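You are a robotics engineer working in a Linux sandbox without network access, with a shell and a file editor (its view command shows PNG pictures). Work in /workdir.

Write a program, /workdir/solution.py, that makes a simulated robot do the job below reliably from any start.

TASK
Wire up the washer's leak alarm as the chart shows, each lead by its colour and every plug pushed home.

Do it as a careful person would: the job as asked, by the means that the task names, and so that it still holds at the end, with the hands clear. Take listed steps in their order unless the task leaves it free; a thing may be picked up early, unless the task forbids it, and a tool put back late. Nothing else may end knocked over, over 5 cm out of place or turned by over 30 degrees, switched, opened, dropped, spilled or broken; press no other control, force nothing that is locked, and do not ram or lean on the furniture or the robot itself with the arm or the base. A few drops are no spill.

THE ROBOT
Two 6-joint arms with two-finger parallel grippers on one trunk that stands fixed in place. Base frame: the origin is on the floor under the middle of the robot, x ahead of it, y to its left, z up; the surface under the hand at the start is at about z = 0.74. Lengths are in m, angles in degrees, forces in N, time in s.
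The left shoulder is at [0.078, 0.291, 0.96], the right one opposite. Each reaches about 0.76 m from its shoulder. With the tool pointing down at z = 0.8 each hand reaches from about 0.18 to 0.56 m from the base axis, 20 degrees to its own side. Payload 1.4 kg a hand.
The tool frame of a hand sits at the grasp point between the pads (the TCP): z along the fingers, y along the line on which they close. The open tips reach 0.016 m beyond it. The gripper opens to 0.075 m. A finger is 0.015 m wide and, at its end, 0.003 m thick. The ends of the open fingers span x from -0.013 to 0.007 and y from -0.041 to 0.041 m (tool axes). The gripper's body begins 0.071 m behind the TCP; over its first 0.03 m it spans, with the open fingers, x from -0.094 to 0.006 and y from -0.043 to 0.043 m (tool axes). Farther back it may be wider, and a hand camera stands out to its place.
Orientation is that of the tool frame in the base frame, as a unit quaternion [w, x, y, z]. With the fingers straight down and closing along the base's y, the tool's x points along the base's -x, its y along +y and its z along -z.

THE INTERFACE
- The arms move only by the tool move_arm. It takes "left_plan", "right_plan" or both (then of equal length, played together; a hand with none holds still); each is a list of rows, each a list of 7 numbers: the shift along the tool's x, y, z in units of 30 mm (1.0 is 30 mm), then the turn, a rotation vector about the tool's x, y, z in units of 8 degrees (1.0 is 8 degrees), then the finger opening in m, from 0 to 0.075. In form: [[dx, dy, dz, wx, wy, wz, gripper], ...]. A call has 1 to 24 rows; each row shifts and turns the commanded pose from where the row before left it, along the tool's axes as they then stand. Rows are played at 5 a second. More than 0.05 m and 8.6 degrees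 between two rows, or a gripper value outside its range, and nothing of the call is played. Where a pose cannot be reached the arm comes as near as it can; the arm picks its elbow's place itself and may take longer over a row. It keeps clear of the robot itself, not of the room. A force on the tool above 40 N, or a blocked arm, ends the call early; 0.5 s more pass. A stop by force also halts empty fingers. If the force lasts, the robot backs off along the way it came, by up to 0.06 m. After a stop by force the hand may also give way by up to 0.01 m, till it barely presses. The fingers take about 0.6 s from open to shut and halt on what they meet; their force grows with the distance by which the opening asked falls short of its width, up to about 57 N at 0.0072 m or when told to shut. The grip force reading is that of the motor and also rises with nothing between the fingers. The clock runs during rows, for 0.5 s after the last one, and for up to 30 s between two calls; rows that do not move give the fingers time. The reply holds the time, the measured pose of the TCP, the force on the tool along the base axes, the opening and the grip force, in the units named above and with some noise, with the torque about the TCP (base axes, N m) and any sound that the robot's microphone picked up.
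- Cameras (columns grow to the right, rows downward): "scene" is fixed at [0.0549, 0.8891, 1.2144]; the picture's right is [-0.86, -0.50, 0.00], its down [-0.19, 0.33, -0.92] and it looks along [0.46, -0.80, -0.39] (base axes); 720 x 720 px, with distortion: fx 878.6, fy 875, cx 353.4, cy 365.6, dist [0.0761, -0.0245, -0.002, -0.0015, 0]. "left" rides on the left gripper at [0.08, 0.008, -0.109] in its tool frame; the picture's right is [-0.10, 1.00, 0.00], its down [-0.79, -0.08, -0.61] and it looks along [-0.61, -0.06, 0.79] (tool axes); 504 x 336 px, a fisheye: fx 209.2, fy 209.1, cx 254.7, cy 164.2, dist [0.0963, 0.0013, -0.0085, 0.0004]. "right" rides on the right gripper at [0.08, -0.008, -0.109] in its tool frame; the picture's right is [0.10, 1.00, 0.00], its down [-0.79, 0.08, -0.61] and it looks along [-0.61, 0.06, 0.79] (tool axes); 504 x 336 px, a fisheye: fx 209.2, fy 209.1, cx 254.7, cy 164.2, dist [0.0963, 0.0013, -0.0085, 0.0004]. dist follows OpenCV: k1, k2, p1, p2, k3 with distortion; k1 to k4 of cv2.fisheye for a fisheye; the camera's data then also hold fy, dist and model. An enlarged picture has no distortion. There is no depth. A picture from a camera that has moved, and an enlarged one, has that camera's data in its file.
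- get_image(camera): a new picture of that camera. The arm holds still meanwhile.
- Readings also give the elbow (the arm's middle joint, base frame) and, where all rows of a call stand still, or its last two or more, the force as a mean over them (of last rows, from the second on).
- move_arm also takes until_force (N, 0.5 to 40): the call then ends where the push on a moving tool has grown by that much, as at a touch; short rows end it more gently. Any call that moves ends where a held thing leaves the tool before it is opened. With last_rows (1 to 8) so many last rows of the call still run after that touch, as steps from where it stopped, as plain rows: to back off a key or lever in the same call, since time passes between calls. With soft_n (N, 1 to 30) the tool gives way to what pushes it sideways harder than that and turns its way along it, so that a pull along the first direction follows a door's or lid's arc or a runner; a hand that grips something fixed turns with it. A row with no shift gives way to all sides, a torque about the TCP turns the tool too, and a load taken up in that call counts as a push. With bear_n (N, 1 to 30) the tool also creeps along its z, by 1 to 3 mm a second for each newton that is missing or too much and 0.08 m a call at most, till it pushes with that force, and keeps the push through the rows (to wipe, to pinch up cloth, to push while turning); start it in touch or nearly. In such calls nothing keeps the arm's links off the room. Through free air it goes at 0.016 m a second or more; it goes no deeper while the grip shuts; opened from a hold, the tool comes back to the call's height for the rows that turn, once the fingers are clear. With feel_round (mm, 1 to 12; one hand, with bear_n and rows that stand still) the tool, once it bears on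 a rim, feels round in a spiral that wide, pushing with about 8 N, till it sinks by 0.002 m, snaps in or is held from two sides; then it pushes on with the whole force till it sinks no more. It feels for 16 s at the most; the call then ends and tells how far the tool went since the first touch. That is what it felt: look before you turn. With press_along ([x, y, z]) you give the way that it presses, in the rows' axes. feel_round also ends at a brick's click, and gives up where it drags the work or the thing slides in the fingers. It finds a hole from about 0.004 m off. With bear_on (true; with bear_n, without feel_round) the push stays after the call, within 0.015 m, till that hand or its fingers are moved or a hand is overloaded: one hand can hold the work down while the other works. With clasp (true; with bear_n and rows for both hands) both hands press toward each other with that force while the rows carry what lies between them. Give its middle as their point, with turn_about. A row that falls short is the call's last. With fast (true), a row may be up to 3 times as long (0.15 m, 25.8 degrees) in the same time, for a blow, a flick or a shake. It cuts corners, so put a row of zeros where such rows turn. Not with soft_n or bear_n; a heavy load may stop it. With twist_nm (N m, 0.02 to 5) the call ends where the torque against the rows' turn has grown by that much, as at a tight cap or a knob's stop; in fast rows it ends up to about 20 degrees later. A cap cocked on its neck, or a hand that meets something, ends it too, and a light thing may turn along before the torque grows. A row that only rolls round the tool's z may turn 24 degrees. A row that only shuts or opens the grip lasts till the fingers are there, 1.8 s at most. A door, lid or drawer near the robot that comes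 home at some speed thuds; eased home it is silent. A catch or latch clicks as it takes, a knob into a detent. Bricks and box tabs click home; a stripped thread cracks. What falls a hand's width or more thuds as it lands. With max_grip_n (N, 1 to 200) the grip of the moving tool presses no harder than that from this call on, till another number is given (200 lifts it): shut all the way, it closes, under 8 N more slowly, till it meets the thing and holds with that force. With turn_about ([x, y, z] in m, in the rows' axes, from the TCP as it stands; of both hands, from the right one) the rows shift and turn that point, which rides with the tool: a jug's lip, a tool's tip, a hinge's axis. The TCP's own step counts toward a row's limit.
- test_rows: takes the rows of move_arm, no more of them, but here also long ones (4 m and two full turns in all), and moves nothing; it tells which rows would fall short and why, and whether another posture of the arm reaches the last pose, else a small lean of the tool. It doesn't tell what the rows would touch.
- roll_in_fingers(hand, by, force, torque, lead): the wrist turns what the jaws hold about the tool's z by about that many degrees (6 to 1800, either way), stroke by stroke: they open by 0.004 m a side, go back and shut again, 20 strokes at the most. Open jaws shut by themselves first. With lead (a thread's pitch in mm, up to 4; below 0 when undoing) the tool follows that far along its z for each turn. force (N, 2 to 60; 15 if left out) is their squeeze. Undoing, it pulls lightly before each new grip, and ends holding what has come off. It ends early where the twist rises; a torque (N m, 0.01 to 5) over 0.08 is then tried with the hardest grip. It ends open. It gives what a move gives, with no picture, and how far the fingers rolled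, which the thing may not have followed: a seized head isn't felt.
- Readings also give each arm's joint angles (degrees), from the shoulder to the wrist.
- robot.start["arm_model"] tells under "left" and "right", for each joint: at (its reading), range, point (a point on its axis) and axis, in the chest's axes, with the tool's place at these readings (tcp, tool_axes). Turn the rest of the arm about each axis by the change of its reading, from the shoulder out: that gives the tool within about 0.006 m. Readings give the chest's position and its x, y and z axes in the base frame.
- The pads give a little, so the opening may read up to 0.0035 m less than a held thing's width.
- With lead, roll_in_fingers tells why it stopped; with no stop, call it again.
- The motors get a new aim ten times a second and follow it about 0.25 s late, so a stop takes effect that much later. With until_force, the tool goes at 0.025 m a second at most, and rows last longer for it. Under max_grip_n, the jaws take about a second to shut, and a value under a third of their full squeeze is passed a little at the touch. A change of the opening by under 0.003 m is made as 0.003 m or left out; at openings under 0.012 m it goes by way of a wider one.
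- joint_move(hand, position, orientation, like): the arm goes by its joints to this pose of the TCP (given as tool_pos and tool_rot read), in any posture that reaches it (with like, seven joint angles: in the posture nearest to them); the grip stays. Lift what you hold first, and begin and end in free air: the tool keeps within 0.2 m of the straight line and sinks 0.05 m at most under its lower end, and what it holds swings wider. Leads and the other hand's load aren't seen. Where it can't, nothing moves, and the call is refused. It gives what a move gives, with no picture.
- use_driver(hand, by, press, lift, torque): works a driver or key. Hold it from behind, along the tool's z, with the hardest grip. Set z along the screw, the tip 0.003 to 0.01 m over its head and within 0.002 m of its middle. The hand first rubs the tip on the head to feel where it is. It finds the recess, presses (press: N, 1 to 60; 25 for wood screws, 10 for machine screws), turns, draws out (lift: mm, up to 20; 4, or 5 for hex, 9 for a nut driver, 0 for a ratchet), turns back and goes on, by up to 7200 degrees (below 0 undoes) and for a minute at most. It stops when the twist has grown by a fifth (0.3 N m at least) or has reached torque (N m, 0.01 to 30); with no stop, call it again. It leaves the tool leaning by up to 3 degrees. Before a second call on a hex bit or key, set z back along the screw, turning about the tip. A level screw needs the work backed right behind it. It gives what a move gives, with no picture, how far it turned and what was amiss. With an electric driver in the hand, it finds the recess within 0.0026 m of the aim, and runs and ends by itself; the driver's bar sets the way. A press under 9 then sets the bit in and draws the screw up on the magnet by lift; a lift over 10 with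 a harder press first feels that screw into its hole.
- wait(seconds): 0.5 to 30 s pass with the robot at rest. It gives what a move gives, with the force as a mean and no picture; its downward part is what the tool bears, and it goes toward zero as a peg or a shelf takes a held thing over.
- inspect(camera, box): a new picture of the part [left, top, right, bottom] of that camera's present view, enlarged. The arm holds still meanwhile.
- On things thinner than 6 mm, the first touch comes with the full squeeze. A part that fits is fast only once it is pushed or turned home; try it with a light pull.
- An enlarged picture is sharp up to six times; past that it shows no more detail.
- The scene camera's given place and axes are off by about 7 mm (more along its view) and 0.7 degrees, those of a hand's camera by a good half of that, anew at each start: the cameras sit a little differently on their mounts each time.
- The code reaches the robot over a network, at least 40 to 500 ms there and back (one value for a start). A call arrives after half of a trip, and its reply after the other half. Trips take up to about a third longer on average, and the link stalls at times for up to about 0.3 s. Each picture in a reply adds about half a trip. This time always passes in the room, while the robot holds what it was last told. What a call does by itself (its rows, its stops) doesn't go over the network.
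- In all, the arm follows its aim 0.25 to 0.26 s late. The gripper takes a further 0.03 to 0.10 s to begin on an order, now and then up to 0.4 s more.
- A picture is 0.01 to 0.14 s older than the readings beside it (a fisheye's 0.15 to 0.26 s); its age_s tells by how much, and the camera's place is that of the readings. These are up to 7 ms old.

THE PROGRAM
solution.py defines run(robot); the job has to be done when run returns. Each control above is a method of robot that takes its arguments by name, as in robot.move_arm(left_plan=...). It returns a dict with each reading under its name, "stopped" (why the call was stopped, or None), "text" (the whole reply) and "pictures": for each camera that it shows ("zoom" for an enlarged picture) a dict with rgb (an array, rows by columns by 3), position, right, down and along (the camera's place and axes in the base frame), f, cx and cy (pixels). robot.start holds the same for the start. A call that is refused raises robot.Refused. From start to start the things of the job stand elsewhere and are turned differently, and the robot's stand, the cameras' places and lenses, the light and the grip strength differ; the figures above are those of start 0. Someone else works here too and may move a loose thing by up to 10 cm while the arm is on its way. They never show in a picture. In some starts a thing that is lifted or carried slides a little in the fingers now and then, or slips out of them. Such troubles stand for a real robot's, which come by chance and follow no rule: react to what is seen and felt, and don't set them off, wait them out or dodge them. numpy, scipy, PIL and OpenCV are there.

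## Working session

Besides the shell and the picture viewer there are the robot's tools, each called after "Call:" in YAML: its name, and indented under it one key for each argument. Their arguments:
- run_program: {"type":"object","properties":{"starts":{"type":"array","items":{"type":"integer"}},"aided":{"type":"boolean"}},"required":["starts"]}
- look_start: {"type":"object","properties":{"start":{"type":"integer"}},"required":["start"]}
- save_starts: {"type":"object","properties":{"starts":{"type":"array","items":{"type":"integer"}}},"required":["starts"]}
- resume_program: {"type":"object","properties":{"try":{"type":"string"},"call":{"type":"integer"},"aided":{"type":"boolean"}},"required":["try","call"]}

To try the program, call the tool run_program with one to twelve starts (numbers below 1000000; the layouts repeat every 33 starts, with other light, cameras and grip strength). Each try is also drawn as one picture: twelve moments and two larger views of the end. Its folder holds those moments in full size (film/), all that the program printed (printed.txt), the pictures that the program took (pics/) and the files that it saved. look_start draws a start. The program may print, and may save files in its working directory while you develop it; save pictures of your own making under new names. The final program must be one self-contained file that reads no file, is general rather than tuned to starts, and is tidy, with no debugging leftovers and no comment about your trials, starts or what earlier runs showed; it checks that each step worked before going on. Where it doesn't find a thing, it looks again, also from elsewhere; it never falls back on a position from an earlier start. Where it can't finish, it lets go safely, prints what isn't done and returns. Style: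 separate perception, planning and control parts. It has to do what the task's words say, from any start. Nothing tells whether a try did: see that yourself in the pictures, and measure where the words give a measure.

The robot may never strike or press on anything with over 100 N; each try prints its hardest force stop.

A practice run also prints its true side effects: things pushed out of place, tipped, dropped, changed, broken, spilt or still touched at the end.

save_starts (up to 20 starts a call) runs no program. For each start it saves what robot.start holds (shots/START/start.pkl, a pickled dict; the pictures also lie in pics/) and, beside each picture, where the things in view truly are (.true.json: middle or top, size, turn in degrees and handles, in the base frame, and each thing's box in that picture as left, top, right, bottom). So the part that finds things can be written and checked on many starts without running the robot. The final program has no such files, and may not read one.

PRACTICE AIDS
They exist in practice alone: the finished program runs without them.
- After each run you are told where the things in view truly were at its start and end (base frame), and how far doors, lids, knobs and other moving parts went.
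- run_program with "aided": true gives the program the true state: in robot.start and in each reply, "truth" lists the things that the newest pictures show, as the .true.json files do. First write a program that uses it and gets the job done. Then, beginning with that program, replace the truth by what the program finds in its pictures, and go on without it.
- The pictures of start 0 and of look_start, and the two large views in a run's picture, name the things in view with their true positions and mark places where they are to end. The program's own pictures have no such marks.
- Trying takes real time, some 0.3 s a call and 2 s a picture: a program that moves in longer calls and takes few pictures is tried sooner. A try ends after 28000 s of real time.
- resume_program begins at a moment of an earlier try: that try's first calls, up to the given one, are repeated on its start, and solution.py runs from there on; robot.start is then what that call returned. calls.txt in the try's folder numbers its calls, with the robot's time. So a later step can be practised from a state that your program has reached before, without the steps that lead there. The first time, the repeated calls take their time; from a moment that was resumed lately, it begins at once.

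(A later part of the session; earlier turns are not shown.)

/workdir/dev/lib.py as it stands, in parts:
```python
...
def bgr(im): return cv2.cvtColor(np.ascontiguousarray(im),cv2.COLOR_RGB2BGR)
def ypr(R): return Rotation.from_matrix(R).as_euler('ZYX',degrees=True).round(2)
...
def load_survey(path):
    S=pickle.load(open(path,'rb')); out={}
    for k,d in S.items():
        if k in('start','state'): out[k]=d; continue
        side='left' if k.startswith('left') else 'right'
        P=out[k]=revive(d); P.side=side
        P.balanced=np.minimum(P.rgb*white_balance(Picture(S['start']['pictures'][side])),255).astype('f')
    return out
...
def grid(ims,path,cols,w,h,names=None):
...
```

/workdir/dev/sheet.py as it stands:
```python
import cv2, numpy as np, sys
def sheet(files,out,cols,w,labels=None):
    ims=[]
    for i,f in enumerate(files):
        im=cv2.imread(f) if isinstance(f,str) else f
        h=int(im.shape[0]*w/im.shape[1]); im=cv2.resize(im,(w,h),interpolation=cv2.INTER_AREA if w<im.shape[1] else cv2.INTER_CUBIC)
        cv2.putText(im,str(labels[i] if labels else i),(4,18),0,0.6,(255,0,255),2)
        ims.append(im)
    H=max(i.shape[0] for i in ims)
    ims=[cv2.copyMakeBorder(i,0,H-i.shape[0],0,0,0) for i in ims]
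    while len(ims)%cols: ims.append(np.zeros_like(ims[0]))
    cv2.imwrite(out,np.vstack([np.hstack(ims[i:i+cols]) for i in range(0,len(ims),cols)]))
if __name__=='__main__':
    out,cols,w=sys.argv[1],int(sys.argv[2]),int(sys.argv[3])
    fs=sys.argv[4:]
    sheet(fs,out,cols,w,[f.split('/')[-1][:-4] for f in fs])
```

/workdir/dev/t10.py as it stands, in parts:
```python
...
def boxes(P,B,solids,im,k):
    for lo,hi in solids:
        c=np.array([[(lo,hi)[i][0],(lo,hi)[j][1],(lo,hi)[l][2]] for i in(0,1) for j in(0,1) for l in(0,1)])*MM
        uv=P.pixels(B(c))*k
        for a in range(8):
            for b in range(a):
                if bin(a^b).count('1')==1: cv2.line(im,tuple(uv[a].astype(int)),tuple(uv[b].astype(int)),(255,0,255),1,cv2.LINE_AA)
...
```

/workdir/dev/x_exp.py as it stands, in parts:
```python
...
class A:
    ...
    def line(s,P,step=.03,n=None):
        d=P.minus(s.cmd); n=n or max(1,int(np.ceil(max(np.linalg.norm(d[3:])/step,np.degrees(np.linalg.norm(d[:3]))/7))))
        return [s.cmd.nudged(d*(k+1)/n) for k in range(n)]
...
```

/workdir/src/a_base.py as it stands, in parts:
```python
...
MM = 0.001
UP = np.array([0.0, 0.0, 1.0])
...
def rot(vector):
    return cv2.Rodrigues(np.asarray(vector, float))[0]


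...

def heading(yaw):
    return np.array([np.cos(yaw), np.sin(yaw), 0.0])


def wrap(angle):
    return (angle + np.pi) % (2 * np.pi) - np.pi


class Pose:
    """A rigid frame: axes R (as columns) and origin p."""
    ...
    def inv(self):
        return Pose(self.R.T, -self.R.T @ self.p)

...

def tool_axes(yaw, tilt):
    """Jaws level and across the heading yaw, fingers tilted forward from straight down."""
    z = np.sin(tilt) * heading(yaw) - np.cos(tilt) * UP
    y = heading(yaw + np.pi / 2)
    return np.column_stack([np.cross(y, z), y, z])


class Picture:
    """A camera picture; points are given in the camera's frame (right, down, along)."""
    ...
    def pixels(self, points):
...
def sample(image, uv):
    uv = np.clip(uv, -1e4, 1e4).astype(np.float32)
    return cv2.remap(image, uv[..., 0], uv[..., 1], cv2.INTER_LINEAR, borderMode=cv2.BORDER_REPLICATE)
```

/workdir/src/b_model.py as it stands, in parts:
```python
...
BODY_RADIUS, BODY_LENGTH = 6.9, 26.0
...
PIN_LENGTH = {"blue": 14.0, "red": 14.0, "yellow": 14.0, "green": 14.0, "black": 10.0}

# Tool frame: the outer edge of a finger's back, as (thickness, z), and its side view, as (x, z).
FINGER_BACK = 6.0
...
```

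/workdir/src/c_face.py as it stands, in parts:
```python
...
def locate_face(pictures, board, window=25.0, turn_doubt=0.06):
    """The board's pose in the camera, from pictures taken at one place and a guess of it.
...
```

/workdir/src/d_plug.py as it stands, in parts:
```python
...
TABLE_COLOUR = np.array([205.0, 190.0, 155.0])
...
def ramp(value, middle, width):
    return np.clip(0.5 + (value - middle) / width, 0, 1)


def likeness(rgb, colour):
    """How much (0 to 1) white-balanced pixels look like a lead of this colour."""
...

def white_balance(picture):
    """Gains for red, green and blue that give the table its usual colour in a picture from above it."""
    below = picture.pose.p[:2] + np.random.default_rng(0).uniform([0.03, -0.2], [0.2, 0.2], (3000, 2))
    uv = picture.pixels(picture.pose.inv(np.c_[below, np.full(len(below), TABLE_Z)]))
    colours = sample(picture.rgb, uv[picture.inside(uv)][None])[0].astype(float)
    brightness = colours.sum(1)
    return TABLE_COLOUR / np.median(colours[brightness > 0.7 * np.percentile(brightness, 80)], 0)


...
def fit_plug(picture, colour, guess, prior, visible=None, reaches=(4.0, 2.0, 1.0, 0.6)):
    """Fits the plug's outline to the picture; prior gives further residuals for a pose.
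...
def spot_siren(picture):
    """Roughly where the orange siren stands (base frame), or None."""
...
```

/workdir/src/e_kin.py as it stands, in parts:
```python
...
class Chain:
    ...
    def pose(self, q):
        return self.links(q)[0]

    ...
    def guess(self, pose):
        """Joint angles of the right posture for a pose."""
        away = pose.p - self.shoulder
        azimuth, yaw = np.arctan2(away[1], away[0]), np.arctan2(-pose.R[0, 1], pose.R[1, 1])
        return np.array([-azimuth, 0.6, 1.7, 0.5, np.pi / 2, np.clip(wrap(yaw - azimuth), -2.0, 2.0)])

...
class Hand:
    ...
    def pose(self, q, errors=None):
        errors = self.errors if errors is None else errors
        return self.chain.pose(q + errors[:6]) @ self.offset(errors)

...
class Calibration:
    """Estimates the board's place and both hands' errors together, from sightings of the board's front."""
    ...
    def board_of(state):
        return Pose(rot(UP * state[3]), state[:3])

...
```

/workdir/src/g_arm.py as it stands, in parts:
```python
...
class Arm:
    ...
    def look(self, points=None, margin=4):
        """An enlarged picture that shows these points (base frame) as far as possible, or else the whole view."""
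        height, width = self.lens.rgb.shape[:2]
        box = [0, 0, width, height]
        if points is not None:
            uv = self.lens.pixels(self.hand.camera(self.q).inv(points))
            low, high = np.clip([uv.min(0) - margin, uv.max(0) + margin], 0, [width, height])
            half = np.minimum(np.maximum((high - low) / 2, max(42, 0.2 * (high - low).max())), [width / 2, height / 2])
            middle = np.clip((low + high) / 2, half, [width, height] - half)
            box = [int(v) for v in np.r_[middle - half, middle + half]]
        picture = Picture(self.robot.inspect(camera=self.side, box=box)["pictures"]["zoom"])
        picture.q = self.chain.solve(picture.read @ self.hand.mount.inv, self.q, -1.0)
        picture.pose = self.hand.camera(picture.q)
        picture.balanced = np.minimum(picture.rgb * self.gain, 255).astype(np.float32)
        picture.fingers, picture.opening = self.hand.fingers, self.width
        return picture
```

View /workdir/view/a.png

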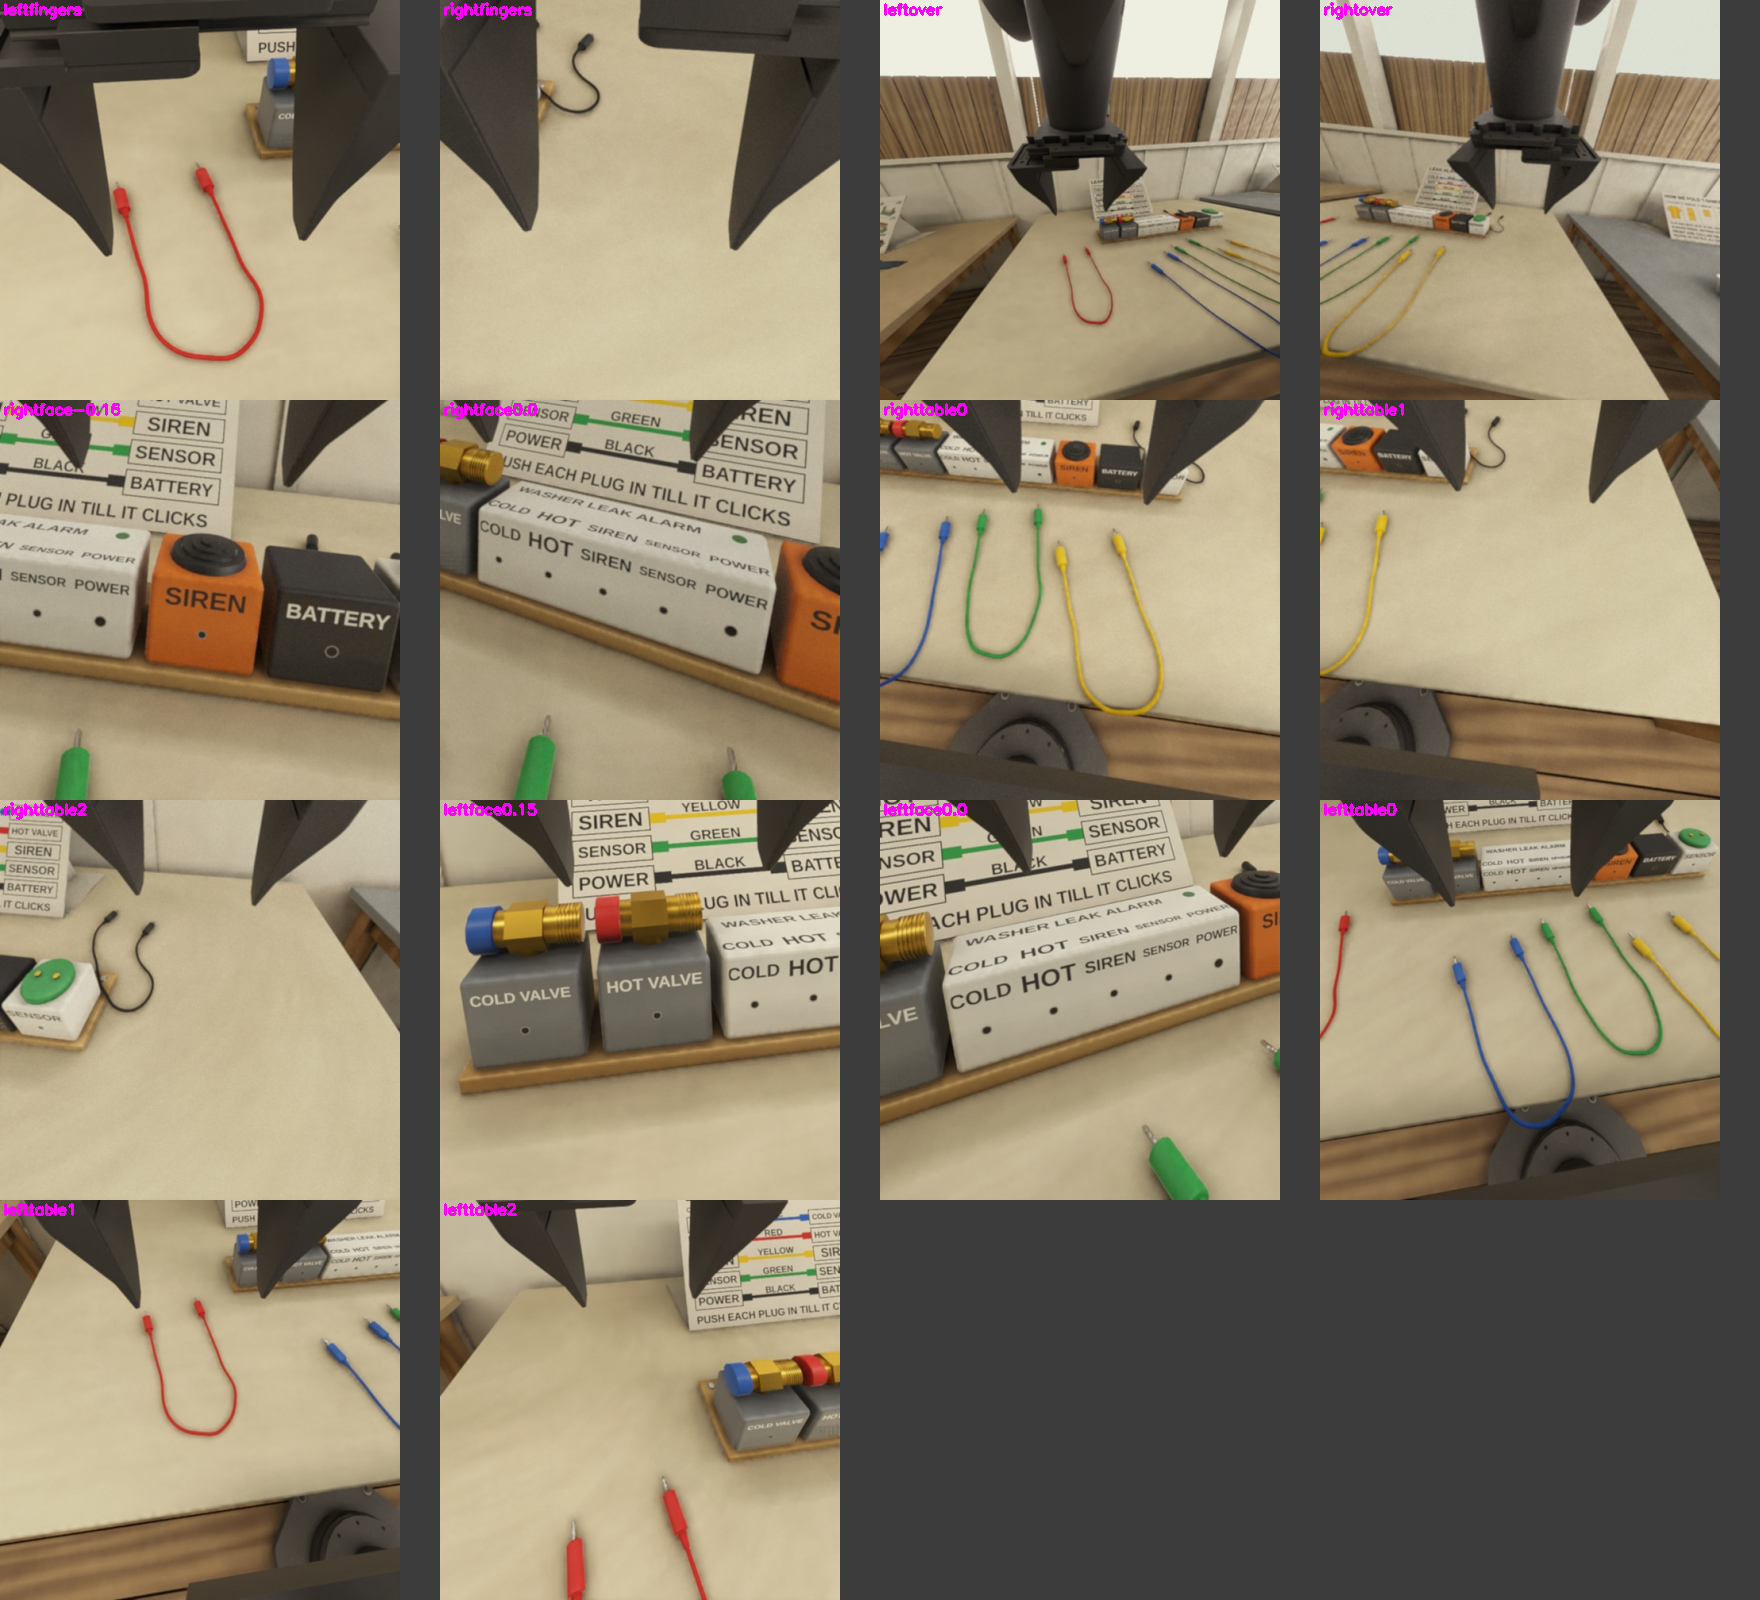

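```bash
cd /workdir && cat > dev/t12.py <<'E'
from lib import *
import json
cols={'blue':(255,80,0),'red':(0,0,255),'yellow':(0,200,255),'green':(0,160,0),'black':(0,0,0)}
ims=[];out={}
for s in range(33):
    st=pickle.load(open(f'shots/{s}/start.pkl','rb'))
    T={}
    for c in('scene','left','right'):
        for t in json.load(open(f'shots/{s}/pics/000_{c}.true.json'))['things']: T[(t['name'],tuple(t['centre']))]=t
    P=Picture(st['pictures']['scene']); P.balanced=P.rgb.astype('f')
    sir=spot_siren(P); B=None
    if sir is not None:
      for yaw in (0,.1,-.1,.2,-.2):
        for dx in (0,.02,-.02):
          G=Pose(rot([0,0,yaw]),[sir[0]+dx,sir[1],.778])@Pose(p=[-.02,.1435,0])
          f=locate_face([P],P.pose.inv@G,window=30,turn_doubt=.1)
          if f and len(f.marks)>=10: B=P.pose@f.board; break
        if B: break
    im=np.full((400,600,3),235,'uint8')
    px=lambda p:(int(300-p[1]*450),int(400-(p[0]-.05)*450))
    if B is not None:
        cv2.polylines(im,[np.array([px(B([x,y,0])) for x,y in((-.01,.277),(.072,.277),(.072,-.352),(-.01,-.352))])],True,(60,100,160),2)
        print(s,B.p.round(3),ypr(B.R),len(f.marks))
    else: print(s,sir)
    for (n,c),t in T.items():
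        col=cols.get(n.split()[0])
        if col is None: continue
        if 'plug' in n:
            h=heading(np.radians(t['yaw']+90)); c=np.array(c)
            cv2.line(im,px(c-h*.025),px(c+h*.025),col,5)
        else: cv2.polylines(im,[np.array([px(p) for p in t['corners']])],True,col,1)
    for y in(.291,-.291): cv2.circle(im,px([.078,y]),4,(0,0,0),-1); cv2.circle(im,px([.078,y]),int(.6*450),(180,180,180),1)
    ims.append(im)
grid(ims,'view/a.png',6,330,220,list(range(33)))
E
python dev/t12.py
```

```text
0 [0.466 0.079 0.779] [0.03 1.33 1.04] 30
1 None
2 [ 0.544 -0.018  0.795]
3 [ 0.54  -0.11   0.795]
4 [ 0.548 -0.034  0.795]
5 None
6 [ 0.504 -0.074  0.795]
7 [0.552 0.014 0.795]
8 [ 0.572 -0.006  0.795]
9 [ 0.56  -0.01   0.795]
10 None
11 [0.572 0.01  0.795]
12 [ 0.468 -0.034  0.795]
13 None
14 [ 0.508 -0.038  0.795]
15 [ 0.536 -0.07   0.795]
16 [ 0.552 -0.09   0.795]
17 None
18 None
19 [ 0.572 -0.11   0.795]
20 None
21 [ 0.568 -0.074  0.795]
22 [ 0.496 -0.062  0.795]
23 [ 0.492 -0.15   0.795]
24 [ 0.504 -0.154  0.795]
25 [ 0.54  -0.002  0.795]
26 [ 0.516 -0.106  0.795]
27 None
28 [ 0.528 -0.15   0.795]
29 None
30 None
31 [ 0.572 -0.058  0.795]
32 None
```

View /workdir/view/a.png

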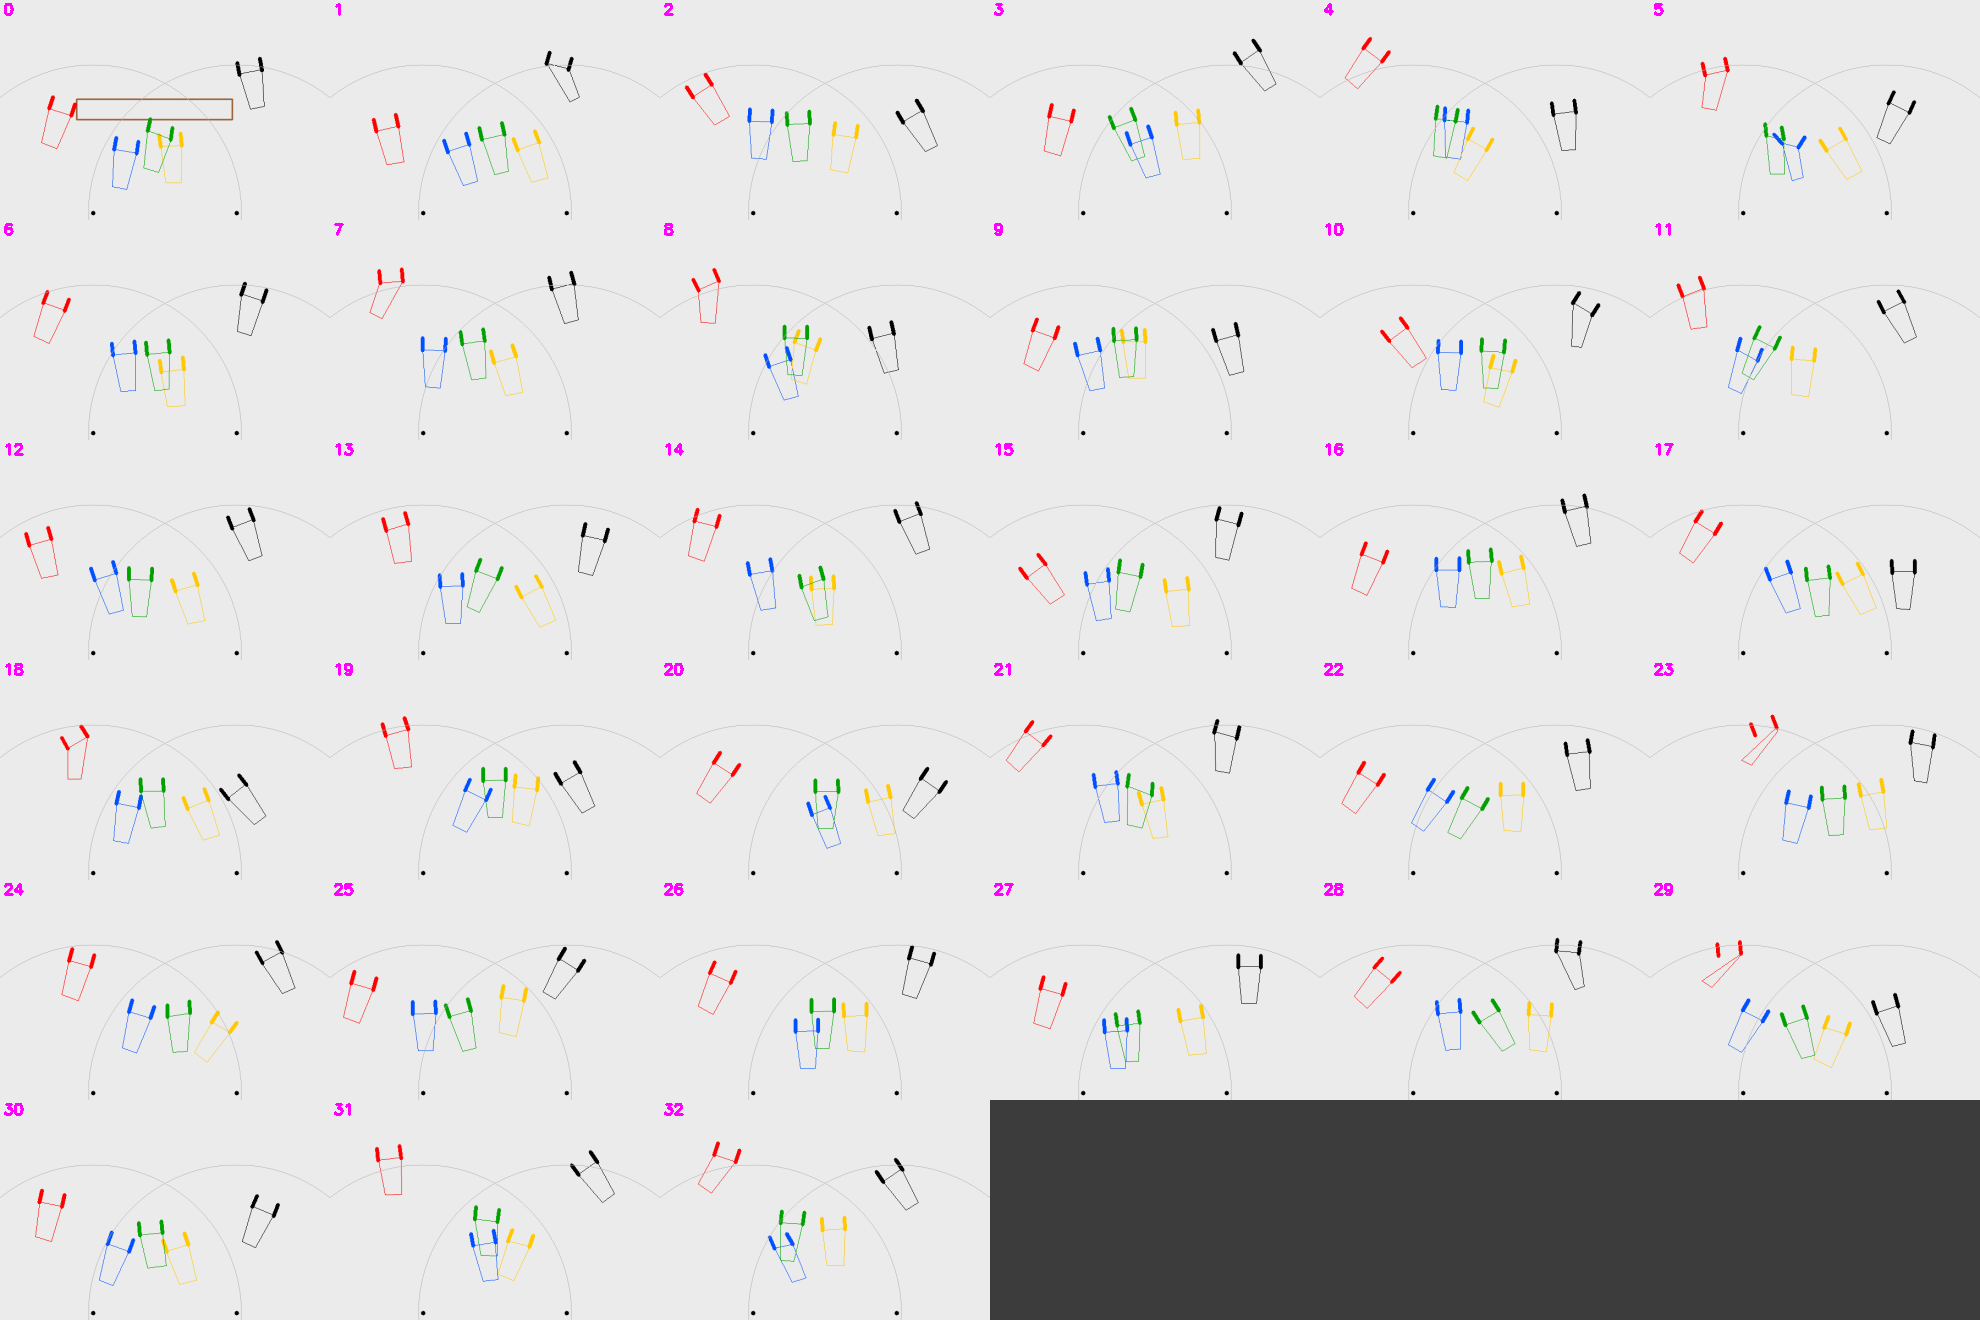

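```bash
cd /workdir && df -h . | tail -1; du -sh runs/021_start1; ls runs/021_start1/pics | head -20; ls runs/021_start1; python - <<'E'
import pickle,numpy as np,cv2,glob
S=pickle.load(open('runs/021_start1/survey.pkl','rb'))
f=sorted(glob.glob('runs/021_start1/pics/*zoom*.png'))
print(len(f)); a=cv2.imread(f[0])[...,::-1]; print(np.abs(a.astype(int)-S['leftfingers']['rgb']).max())
st=S['start']; print(st['arm_model']['left']); print(st.keys())
E
cat runs/021_start1/calls.txt | head
```

```text
/dev/vda        252G  1.8G   80G   3% /
22M	runs/021_start1
000_left.json
000_left.png
000_right.json
000_right.png
000_scene.json
000_scene.png
002_zoom.json
002_zoom.png
006_zoom.json
006_zoom.png
009_zoom.json
009_zoom.png
010_zoom.json
010_zoom.png
012_zoom.json
012_zoom.png
015_zoom.json
015_zoom.png
017_zoom.json
017_zoom.png
calls.txt
film
film.png
pics
printed.txt
solution.py
survey.pkl
14
0
{'at': [27.86, 9.87, 0.0, 90.75, 78.86, 89.25, 27.55], 'range': [[-148.0, 173.0], [-88.0, 118.0], [0.0, 0.0], [2.0, 175.0], [-88.0, 88.0], [2.0, 178.0], [-118.0, 118.0]], 'point': [[0.06, 0.3, -0.0409], [0.0777, 0.2906, 0.0], [0.0777, 0.2906, 0.0], [0.1177, 0.2695, 0.2601], [0.3404, 0.1518, 0.2739], [0.3759, 0.1331, 0.2003], [0.341, 0.151, 0.1646]], 'axis': [[0.0, 0.0, -1.0], [0.4673, 0.8841, 0.0], [0.0, 0.0, 0.0], [0.4673, 0.8841, 0.0], [0.4673, 0.8841, 0.0], [0.8841, -0.4672, 0.0091], [-0.0019, 0.0159, 0.9999]], 'slides': [False, False, False, False, False, False, False], 'tcp': [0.2973, 0.1491, 0.0336], 'tool_axes': [[-1.0, 0.0055, -0.002], [0.0055, 0.9999, -0.0159], [0.0019, -0.0159, -0.9999]]}
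dict_keys(['stopped', 'text', 'clock', 'left_tool_pos', 'left_tool_rot', 'left_wrist_force', 'left_moment', 'left_gripper_width', 'left_gripper_force', 'left_joint angles', 'left_elbow', 'right_tool_pos', 'right_tool_rot', 'right_wrist_force', 'right_moment', 'right_gripper_width', 'right_gripper_force', 'right_joint angles', 'right_elbow', 'chest position', 'chest axes', 'truth', 'pictures', 'arm_model'])
1 2.5 s move_arm
2 2.7 s inspect
3 5.3 s move_arm
4 8.1 s move_arm
5 8.3 s inspect
6 11.0 s move_arm
7 11.3 s inspect
8 11.8 s inspect
9 15.2 s move_arm
10 15.4 s inspect
```

```bash
cd /workdir && python - <<'E'
import re
s=open('src/b_model.py').read()
i=s.index('# Tool frame: the outer edge')
s=s[:i]+'''# Finger frame (the tool's axes): the outer edge of a finger's back as (thickness, z), the corners of a
# finger as (x, distance from its pad, z), and the other parts of the hand as boxes.
FINGER_BACK = 6.0
FINGER_EDGE = [(2.75, 14.0), (7.5, -10.5), (12.5, -21.0)]
FINGER_CORNERS = np.array([(x, y, z) for front, thickness, z in [(-5.5, 2.8, 16), (-30, 8, -12), (-43, 16, -29),
                                                                 (-94, 30, -50), (-94, 30, -71)]
                           for x in (FINGER_BACK, front) for y in (0, thickness)])
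HAND_PARTS = np.array([
    [(-94, -72, -105), (8, 72, -58)],  # slides
    [(-78, -34, -230), (-8, 34, -105)],  # wrist
    [(58, -28, -135), (104, 28, -95)],  # camera
], float)
FINGER_SHIFT = np.array([1.0, -0.6, -10.0])  # of this frame from the one that the arm reports

TABLE_Z = 0.74
SOCKET_HEIGHT = 38.0
BOARD_PARTS = np.array([
    [(-11, -354, -38), (72, 279, -25)],  # base plate
    [(0, -334, -26), (62, 257, 36)],  # housings
    [(10, 105, 35), (52, 270, 70)],  # valve bodies
    [(6, -170, 35), (56, -117, 50)],  # horn
    [(6, -327, 35), (56, -274, 46)],  # probe
], float)
'''
open('src/b_model.py','w').write(s)
s=open('src/a_base.py').read()
s=s.replace('''def tool_axes(yaw, tilt):''','''class Solid:
    """A box, given by its lower and upper corner (mm) in a frame."""

    def __init__(self, pose, corners):
        self.pose, (self.low, self.high) = pose, np.asarray(corners) * MM

    def lattice(self, spacing):
        """Points that fill the box, its corners among them."""
        axes = [np.linspace(a, b, int((b - a) / spacing) + 2) for a, b in zip(self.low, self.high)]
        return self.pose(np.stack(np.meshgrid(*axes), -1).reshape(-1, 3))

    def distance(self, points):
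        local = self.pose.inv(points)
        beyond = np.maximum(self.low - local, local - self.high)
        return np.linalg.norm(np.maximum(beyond, 0), axis=-1) + np.minimum(beyond.max(-1), 0)


def tool_axes(yaw, tilt):''')
s=s.replace('''def wrap(angle):''','''def yaw_of(vector):
    return np.arctan2(vector[..., 1], vector[..., 0])


def wrap(angle):''')
s=s.replace('''def heading(yaw):
    return np.array([np.cos(yaw), np.sin(yaw), 0.0])''','''def heading(yaw):
    return np.stack([np.cos(yaw), np.sin(yaw), np.zeros_like(yaw)], -1)''')
open('src/a_base.py','w').write(s)
E
cat > src/d_table.py <<'E'
# ======================================================================================
# Perception: the leads on the table
# ======================================================================================

Sighting = namedtuple("Sighting", "colour middle yaw score view")


def patch(xs, ys, mirrored=True):
    """Points (m) on a small grid given in mm, on both sides of the x axis if mirrored."""
    return np.array([(x, s * y, 0) for x in xs for y in ys for s in ((1, -1) if mirrored else (1,))]) * MM


# Round the middle of a lying plug: where its colour should show (weight above 0) and where not.
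PLUG_PATTERN = [(1.0, patch(range(-10, 11, 4), (1, 4.5))), (-0.7, patch(range(-10, 11, 4), (10, 12))),
                (-0.45, patch((23, 26), (1, 4))), (0.45, patch(range(-32, -19, 3), (0.7,))),
                (-0.5, patch((-30, -26, -22), (7, 9)))]


def hidden_parts(picture, solids):
    """A mask of what the hand itself and these solids cover in the picture."""
    mask = np.zeros(picture.rgb.shape[:2], np.uint8)
    half = picture.opening / MM / 2
    shapes = [picture.fingers((FINGER_CORNERS + [0, half, 0]) * [1, s, 1] * MM) for s in (1, -1)]
    shapes.append(Solid(picture.fingers, HAND_PARTS[0]).lattice(0.05))
    shapes += [picture.pose.inv(solid.lattice(0.03)) for solid in solids]
    for points in shapes:
        points = points[points[:, 2] > 0.01]
        if len(points) > 2:
            cv2.fillConvexPoly(mask, cv2.convexHull(picture.pixels(points).round().astype(np.int32)), 1)
    return cv2.dilate(mask, np.ones((7, 7), np.uint8))


class TopView:
    """A picture of the table round a point, straightened to a view from above at one pixel per mm."""

    def __init__(self, picture, centre, half, solids):
        self.picture, self.origin = picture, centre[:2] - half
        steps = np.arange(0, 2 * half, MM)
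        grid = np.stack(np.broadcast_arrays(self.origin[0] + steps[None], self.origin[1] + steps[:, None],
                                            TABLE_Z + 6 * MM), -1)
        uv = picture.pixels(picture.pose.inv(grid))
        self.shown = (picture.inside(uv, 1) & (sample(hidden_parts(picture, solids), uv) == 0)).astype(np.float32)
        self.rgb = sample(picture.balanced, uv)
        self.maps = {colour: likeness(self.rgb, colour) * self.shown for colour in PIN_LENGTH}
        self.leads = np.max(list(self.maps.values()), 0)
        self.bare = table_likeness(self.rgb) * self.shown

    def at(self, image, points):
        uv = (points[..., :2] - self.origin) / MM
        inside = ((uv >= 0) & (uv <= len(image) - 1)).all(-1)
        return sample(image, uv.reshape(-1, uv.shape[-2], 2)).reshape(inside.shape) * inside

    def plugs(self, colour):
        """The plugs of this colour that lie in view."""
        own = self.maps[colour]
        blobs, found = cv2.GaussianBlur(own, (0, 0), 4.5), []
        yaws = np.radians(np.arange(0, 360, 4.0))
        turns = np.array([rot(UP * yaw) for yaw in yaws])
        shifts = patch(range(-9, 10, 2), np.arange(-3, 3.1, 1.5), False)
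        for _ in range(12):
            _, peak, _, place = cv2.minMaxLoc(blobs)
            if peak < 0.55:
                break
            cv2.circle(blobs, place, 13, 0.0, -1)
            spot = np.r_[self.origin + np.array(place) * MM, TABLE_Z + BODY_RADIUS * MM]
            scores = sum(weight * self.at(own, spot + (shifts[:, None] + points) @ turns.transpose(0, 2, 1)[:, None])
                         .mean(-1) for weight, points in PLUG_PATTERN)
            scores = cv2.blur(np.r_[scores[-1:], scores, scores[:1]], (1, 3))[1:-1]
            turn, shift = np.unravel_index(scores.argmax(), scores.shape)
            middle = spot + turns[turn] @ shifts[shift]
            around = middle + patch(range(-24, 25, 6), (11, 16, 21)) @ turns[turn].T
            if scores.max() > 0.8 and self.at(self.bare, around).mean() > 0.3:
                found.append(Sighting(colour, middle, yaws[turn], float(scores.max()), self))
        return distinct(found)

    def trace(self, colour, point, yaw, length):
        """Follows a cable from a point in the direction yaw; returns points 5 mm apart."""
        ridge, points = cv2.GaussianBlur(self.maps[colour], (0, 0), 1.6), [point]
        bends = np.linspace(-0.5, 0.5, 21)
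        while len(points) * 5 * MM < length:
            rays = heading(yaw + bends)[:, None] * np.array([4, 7, 10, 13, 16])[:, None] * MM
            scores = self.at(ridge, points[-1] + rays) @ [0.3, 0.25, 0.2, 0.15, 0.1] - 0.3 * bends**2
            if scores.max() < 0.2:
                break
            yaw += bends[scores.argmax()]
            points.append(points[-1] + 5 * MM * heading(yaw))
        return np.array(points)


def distinct(sightings):
    """Of sightings of the same plug, the best."""
    kept = []
    for sighting in sorted(sightings, key=lambda s: -s.score):
        if all(s.colour != sighting.colour or np.linalg.norm(s.middle - sighting.middle) > 0.016 for s in kept):
            kept.append(sighting)
    return kept


def measure_plug(picture, colour, guess, height_doubt, pitch_doubt):
    """Fits a plug that is about level, at about the guess's height. Its pose is in the base frame."""
    def prior(plug):
        plug = picture.pose @ plug
        return [(plug([-BODY_LENGTH / 2 * MM, 0, 0])[2] - guess.p[2]) / height_doubt, plug.R[2, 0] / pitch_doubt]

    fit = fit_plug(picture, colour, picture.pose.inv @ guess, prior)
    return fit._replace(pose=picture.pose @ fit.pose)


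E
python - <<'E'
s=open('/workdir/src/d_plug.py').read()
s=s.replace('''def white_balance(picture):''','''def table_likeness(rgb):
    """How much (0 to 1) white-balanced pixels look like the bare table."""
    total = rgb.sum(-1) + 1.0
    tint = np.abs(rgb / total[..., None] - TABLE_COLOUR / TABLE_COLOUR.sum()).max(-1)
    return (ramp(-tint, -0.035, 0.02) * ramp(total, 300, 60)).astype(np.float32)


def balanced(rgb, gain):
    """The picture under the camera's gains, made as bright as usual where it shows enough of the table."""
    rgb = rgb * gain
    few = rgb[::6, ::6]
    table = few[table_likeness(few) > 0.9]
    if len(table) > 0.3 * few[..., 0].size:
        rgb *= TABLE_COLOUR / np.median(table, 0)
    return np.minimum(rgb, 255).astype(np.float32)


def white_balance(picture):''')
open('/workdir/src/d_plug.py','w').write(s)
s=open('/workdir/src/g_arm.py').read()
s=s.replace("np.minimum(picture.rgb * self.gain, 255).astype(np.float32)","balanced(picture.rgb, self.gain)")
open('/workdir/src/g_arm.py','w').write(s)
s=open('/workdir/dev/lib.py').read()
s=s.replace("np.minimum(P.rgb*white_balance(Picture(S['start']['pictures'][side])),255).astype('f')","balanced(P.rgb,white_balance(Picture(S['start']['pictures'][side])))")
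s+='''COLS={'blue':(255,80,0),'red':(0,0,255),'yellow':(0,200,255),'green':(0,160,0),'black':(0,0,0)}
def draw_top(V,plugs=None):
    im=bgr((V.rgb*(.35+.65*V.shown[...,None])).astype('uint8'))
    px=lambda p:tuple(((p[:2]-V.origin)/MM).round().astype(int))
    for c in COLS:
        for s in (V.plugs(c) if plugs is None else [p for p in plugs if p.colour==c]):
            cv2.arrowedLine(im,px(s.middle),px(s.middle+.035*heading(s.yaw)),(255,0,255),1,cv2.LINE_AA)
            for p in V.trace(c,s.middle-.022*heading(s.yaw),s.yaw+np.pi,.2): cv2.circle(im,px(p),1,(255,255,255),-1)
    return np.ascontiguousarray(im.transpose(1,0,2)[::-1,::-1])
'''
open('/workdir/dev/lib.py','w').write(s)
E
cat > dev/t13.py <<'E'
from lib import *
import json
ims=[];names=[]
for s in (0,1,2,3):
    S=load_survey(f'runs/021_start{s}/survey.pkl'); B=Calibration.board_of(S['state'])
    T=[t for c in('scene','left','right') for t in json.load(open(f'shots/{s}/pics/000_{c}.true.json'))['things'] if 'plug' in t['name']]
    for side,sg in(('left',1),('right',-1)):
      for k,(x,y) in enumerate(((.34,.13),(.34,.42),(.62,.42))):
        P=S[f'{side}table{k}']; t0=time.time()
        V=TopView(P,np.array([x,sg*y]),.26,[Solid(B,c) for c in BOARD_PARTS]); pl=[p for c in COLS for p in V.plugs(c)]
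        o=[]
        for p in pl:
            t=min(T,key=lambda t:np.linalg.norm(t['centre']-p.middle)); d=(p.middle-t['centre'])/MM
            o.append(f"{p.colour[:3]} {p.score:.2f} {d[0]:.0f},{d[1]:.0f},{np.degrees(wrap(p.yaw-np.radians(t['yaw']+90))):.0f}")
        print(s,side,k,round(time.time()-t0,1),o)
        if s<2: ims.append(draw_top(V,pl))
grid(ims,'view/a.png',4,460,460)
E
python dev/t13.py
```

```text
0 left 0 0.6 ['blu 1.37 14,6,1', 'blu 1.36 14,9,1', 'red 0.81 23,16,18', 'yel 1.41 15,6,1', 'yel 1.41 15,4,-1', 'gre 1.41 19,5,1', 'gre 1.41 16,4,-2']
0 left 1 0.4 ['blu 1.38 10,-14,1', 'red 1.41 10,-9,2', 'red 1.39 7,-7,2']
0 left 2 0.2 ['red 1.40 0,-13,-2', 'red 1.40 6,-14,-2', 'bla 0.90 270,105,165']
0 right 0 0.5 ['blu 1.36 11,-6,1', 'yel 1.41 12,-7,-1', 'yel 1.40 5,-7,1', 'gre 1.39 6,-6,-2', 'gre 1.39 13,-7,1']
0 right 1 0.3 []
0 right 2 0.3 ['bla 1.36 5,3,1', 'bla 1.34 3,4,1', 'bla 1.05 -116,-286,169', 'bla 1.04 -12,-2,-175']
1 left 0 0.5 ['blu 1.34 7,3,2', 'blu 1.31 9,4,2', 'yel 1.38 9,3,1', 'gre 1.39 3,1,-1', 'gre 1.39 11,3,-1']
1 left 1 0.4 ['blu 1.34 2,0,2', 'red 1.39 1,3,3', 'red 1.37 2,3,-1']
1 left 2 0.1 ['red 1.37 2,-3,-1', 'red 1.01 2,-3,11']
1 right 0 0.5 ['blu 1.37 11,-0,2', 'yel 1.39 10,-2,1', 'yel 1.39 10,-3,1', 'gre 1.40 14,-2,-1', 'gre 1.40 6,-3,-1']
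1 right 1 0.3 ['yel 1.41 10,-0,1']
1 right 2 0.1 ['bla 1.32 16,-2,4', 'bla 1.32 17,-1,4']
2 left 0 0.6 ['blu 1.32 -5,-4,3', 'blu 1.15 -11,-4,3', 'yel 1.40 -10,-2,0', 'yel 1.08 -9,-1,4', 'yel 0.98 -28,-1,-168', 'gre 1.37 -10,-4,1', 'gre 1.37 -3,-5,-3']
2 left 1 0.5 ['blu 1.27 -6,8,-1', 'blu 1.27 -6,7,3', 'gre 1.25 -15,11,5']
2 left 2 0.2 ['blu 1.35 -4,-1,-1', 'red 1.39 -5,-0,-2', 'red 1.39 -5,-0,-2']
2 right 0 0.4 ['yel 1.42 22,22,4', 'yel 1.41 23,27,4', 'gre 1.40 23,37,1']
2 right 1 0.3 []
2 right 2 0.3 ['bla 1.39 17,-8,1', 'bla 1.39 22,-8,1']
3 left 0 0.5 ['blu 1.38 19,2,-2', 'blu 1.35 18,4,-2', 'red 1.41 22,10,1', 'yel 1.36 20,1,-1', 'yel 0.90 0,-0,167', 'gre 1.44 22,6,-1', 'gre 1.43 22,4,-1']
3 left 1 0.4 ['red 1.42 23,-12,1', 'red 1.42 19,-9,1']
3 left 2 0.2 ['red 1.40 16,-14,1', 'red 1.40 8,-10,1']
3 right 0 0.5 ['blu 1.38 11,2,2', 'blu 1.37 13,2,2', 'yel 1.41 13,2,3', 'yel 1.41 14,0,-1', 'gre 1.42 13,3,3']
3 right 1 0.3 ['yel 1.41 17,4,3']
3 right 2 0.2 ['bla 1.39 26,5,-2', 'bla 1.38 24,5,-2']
```

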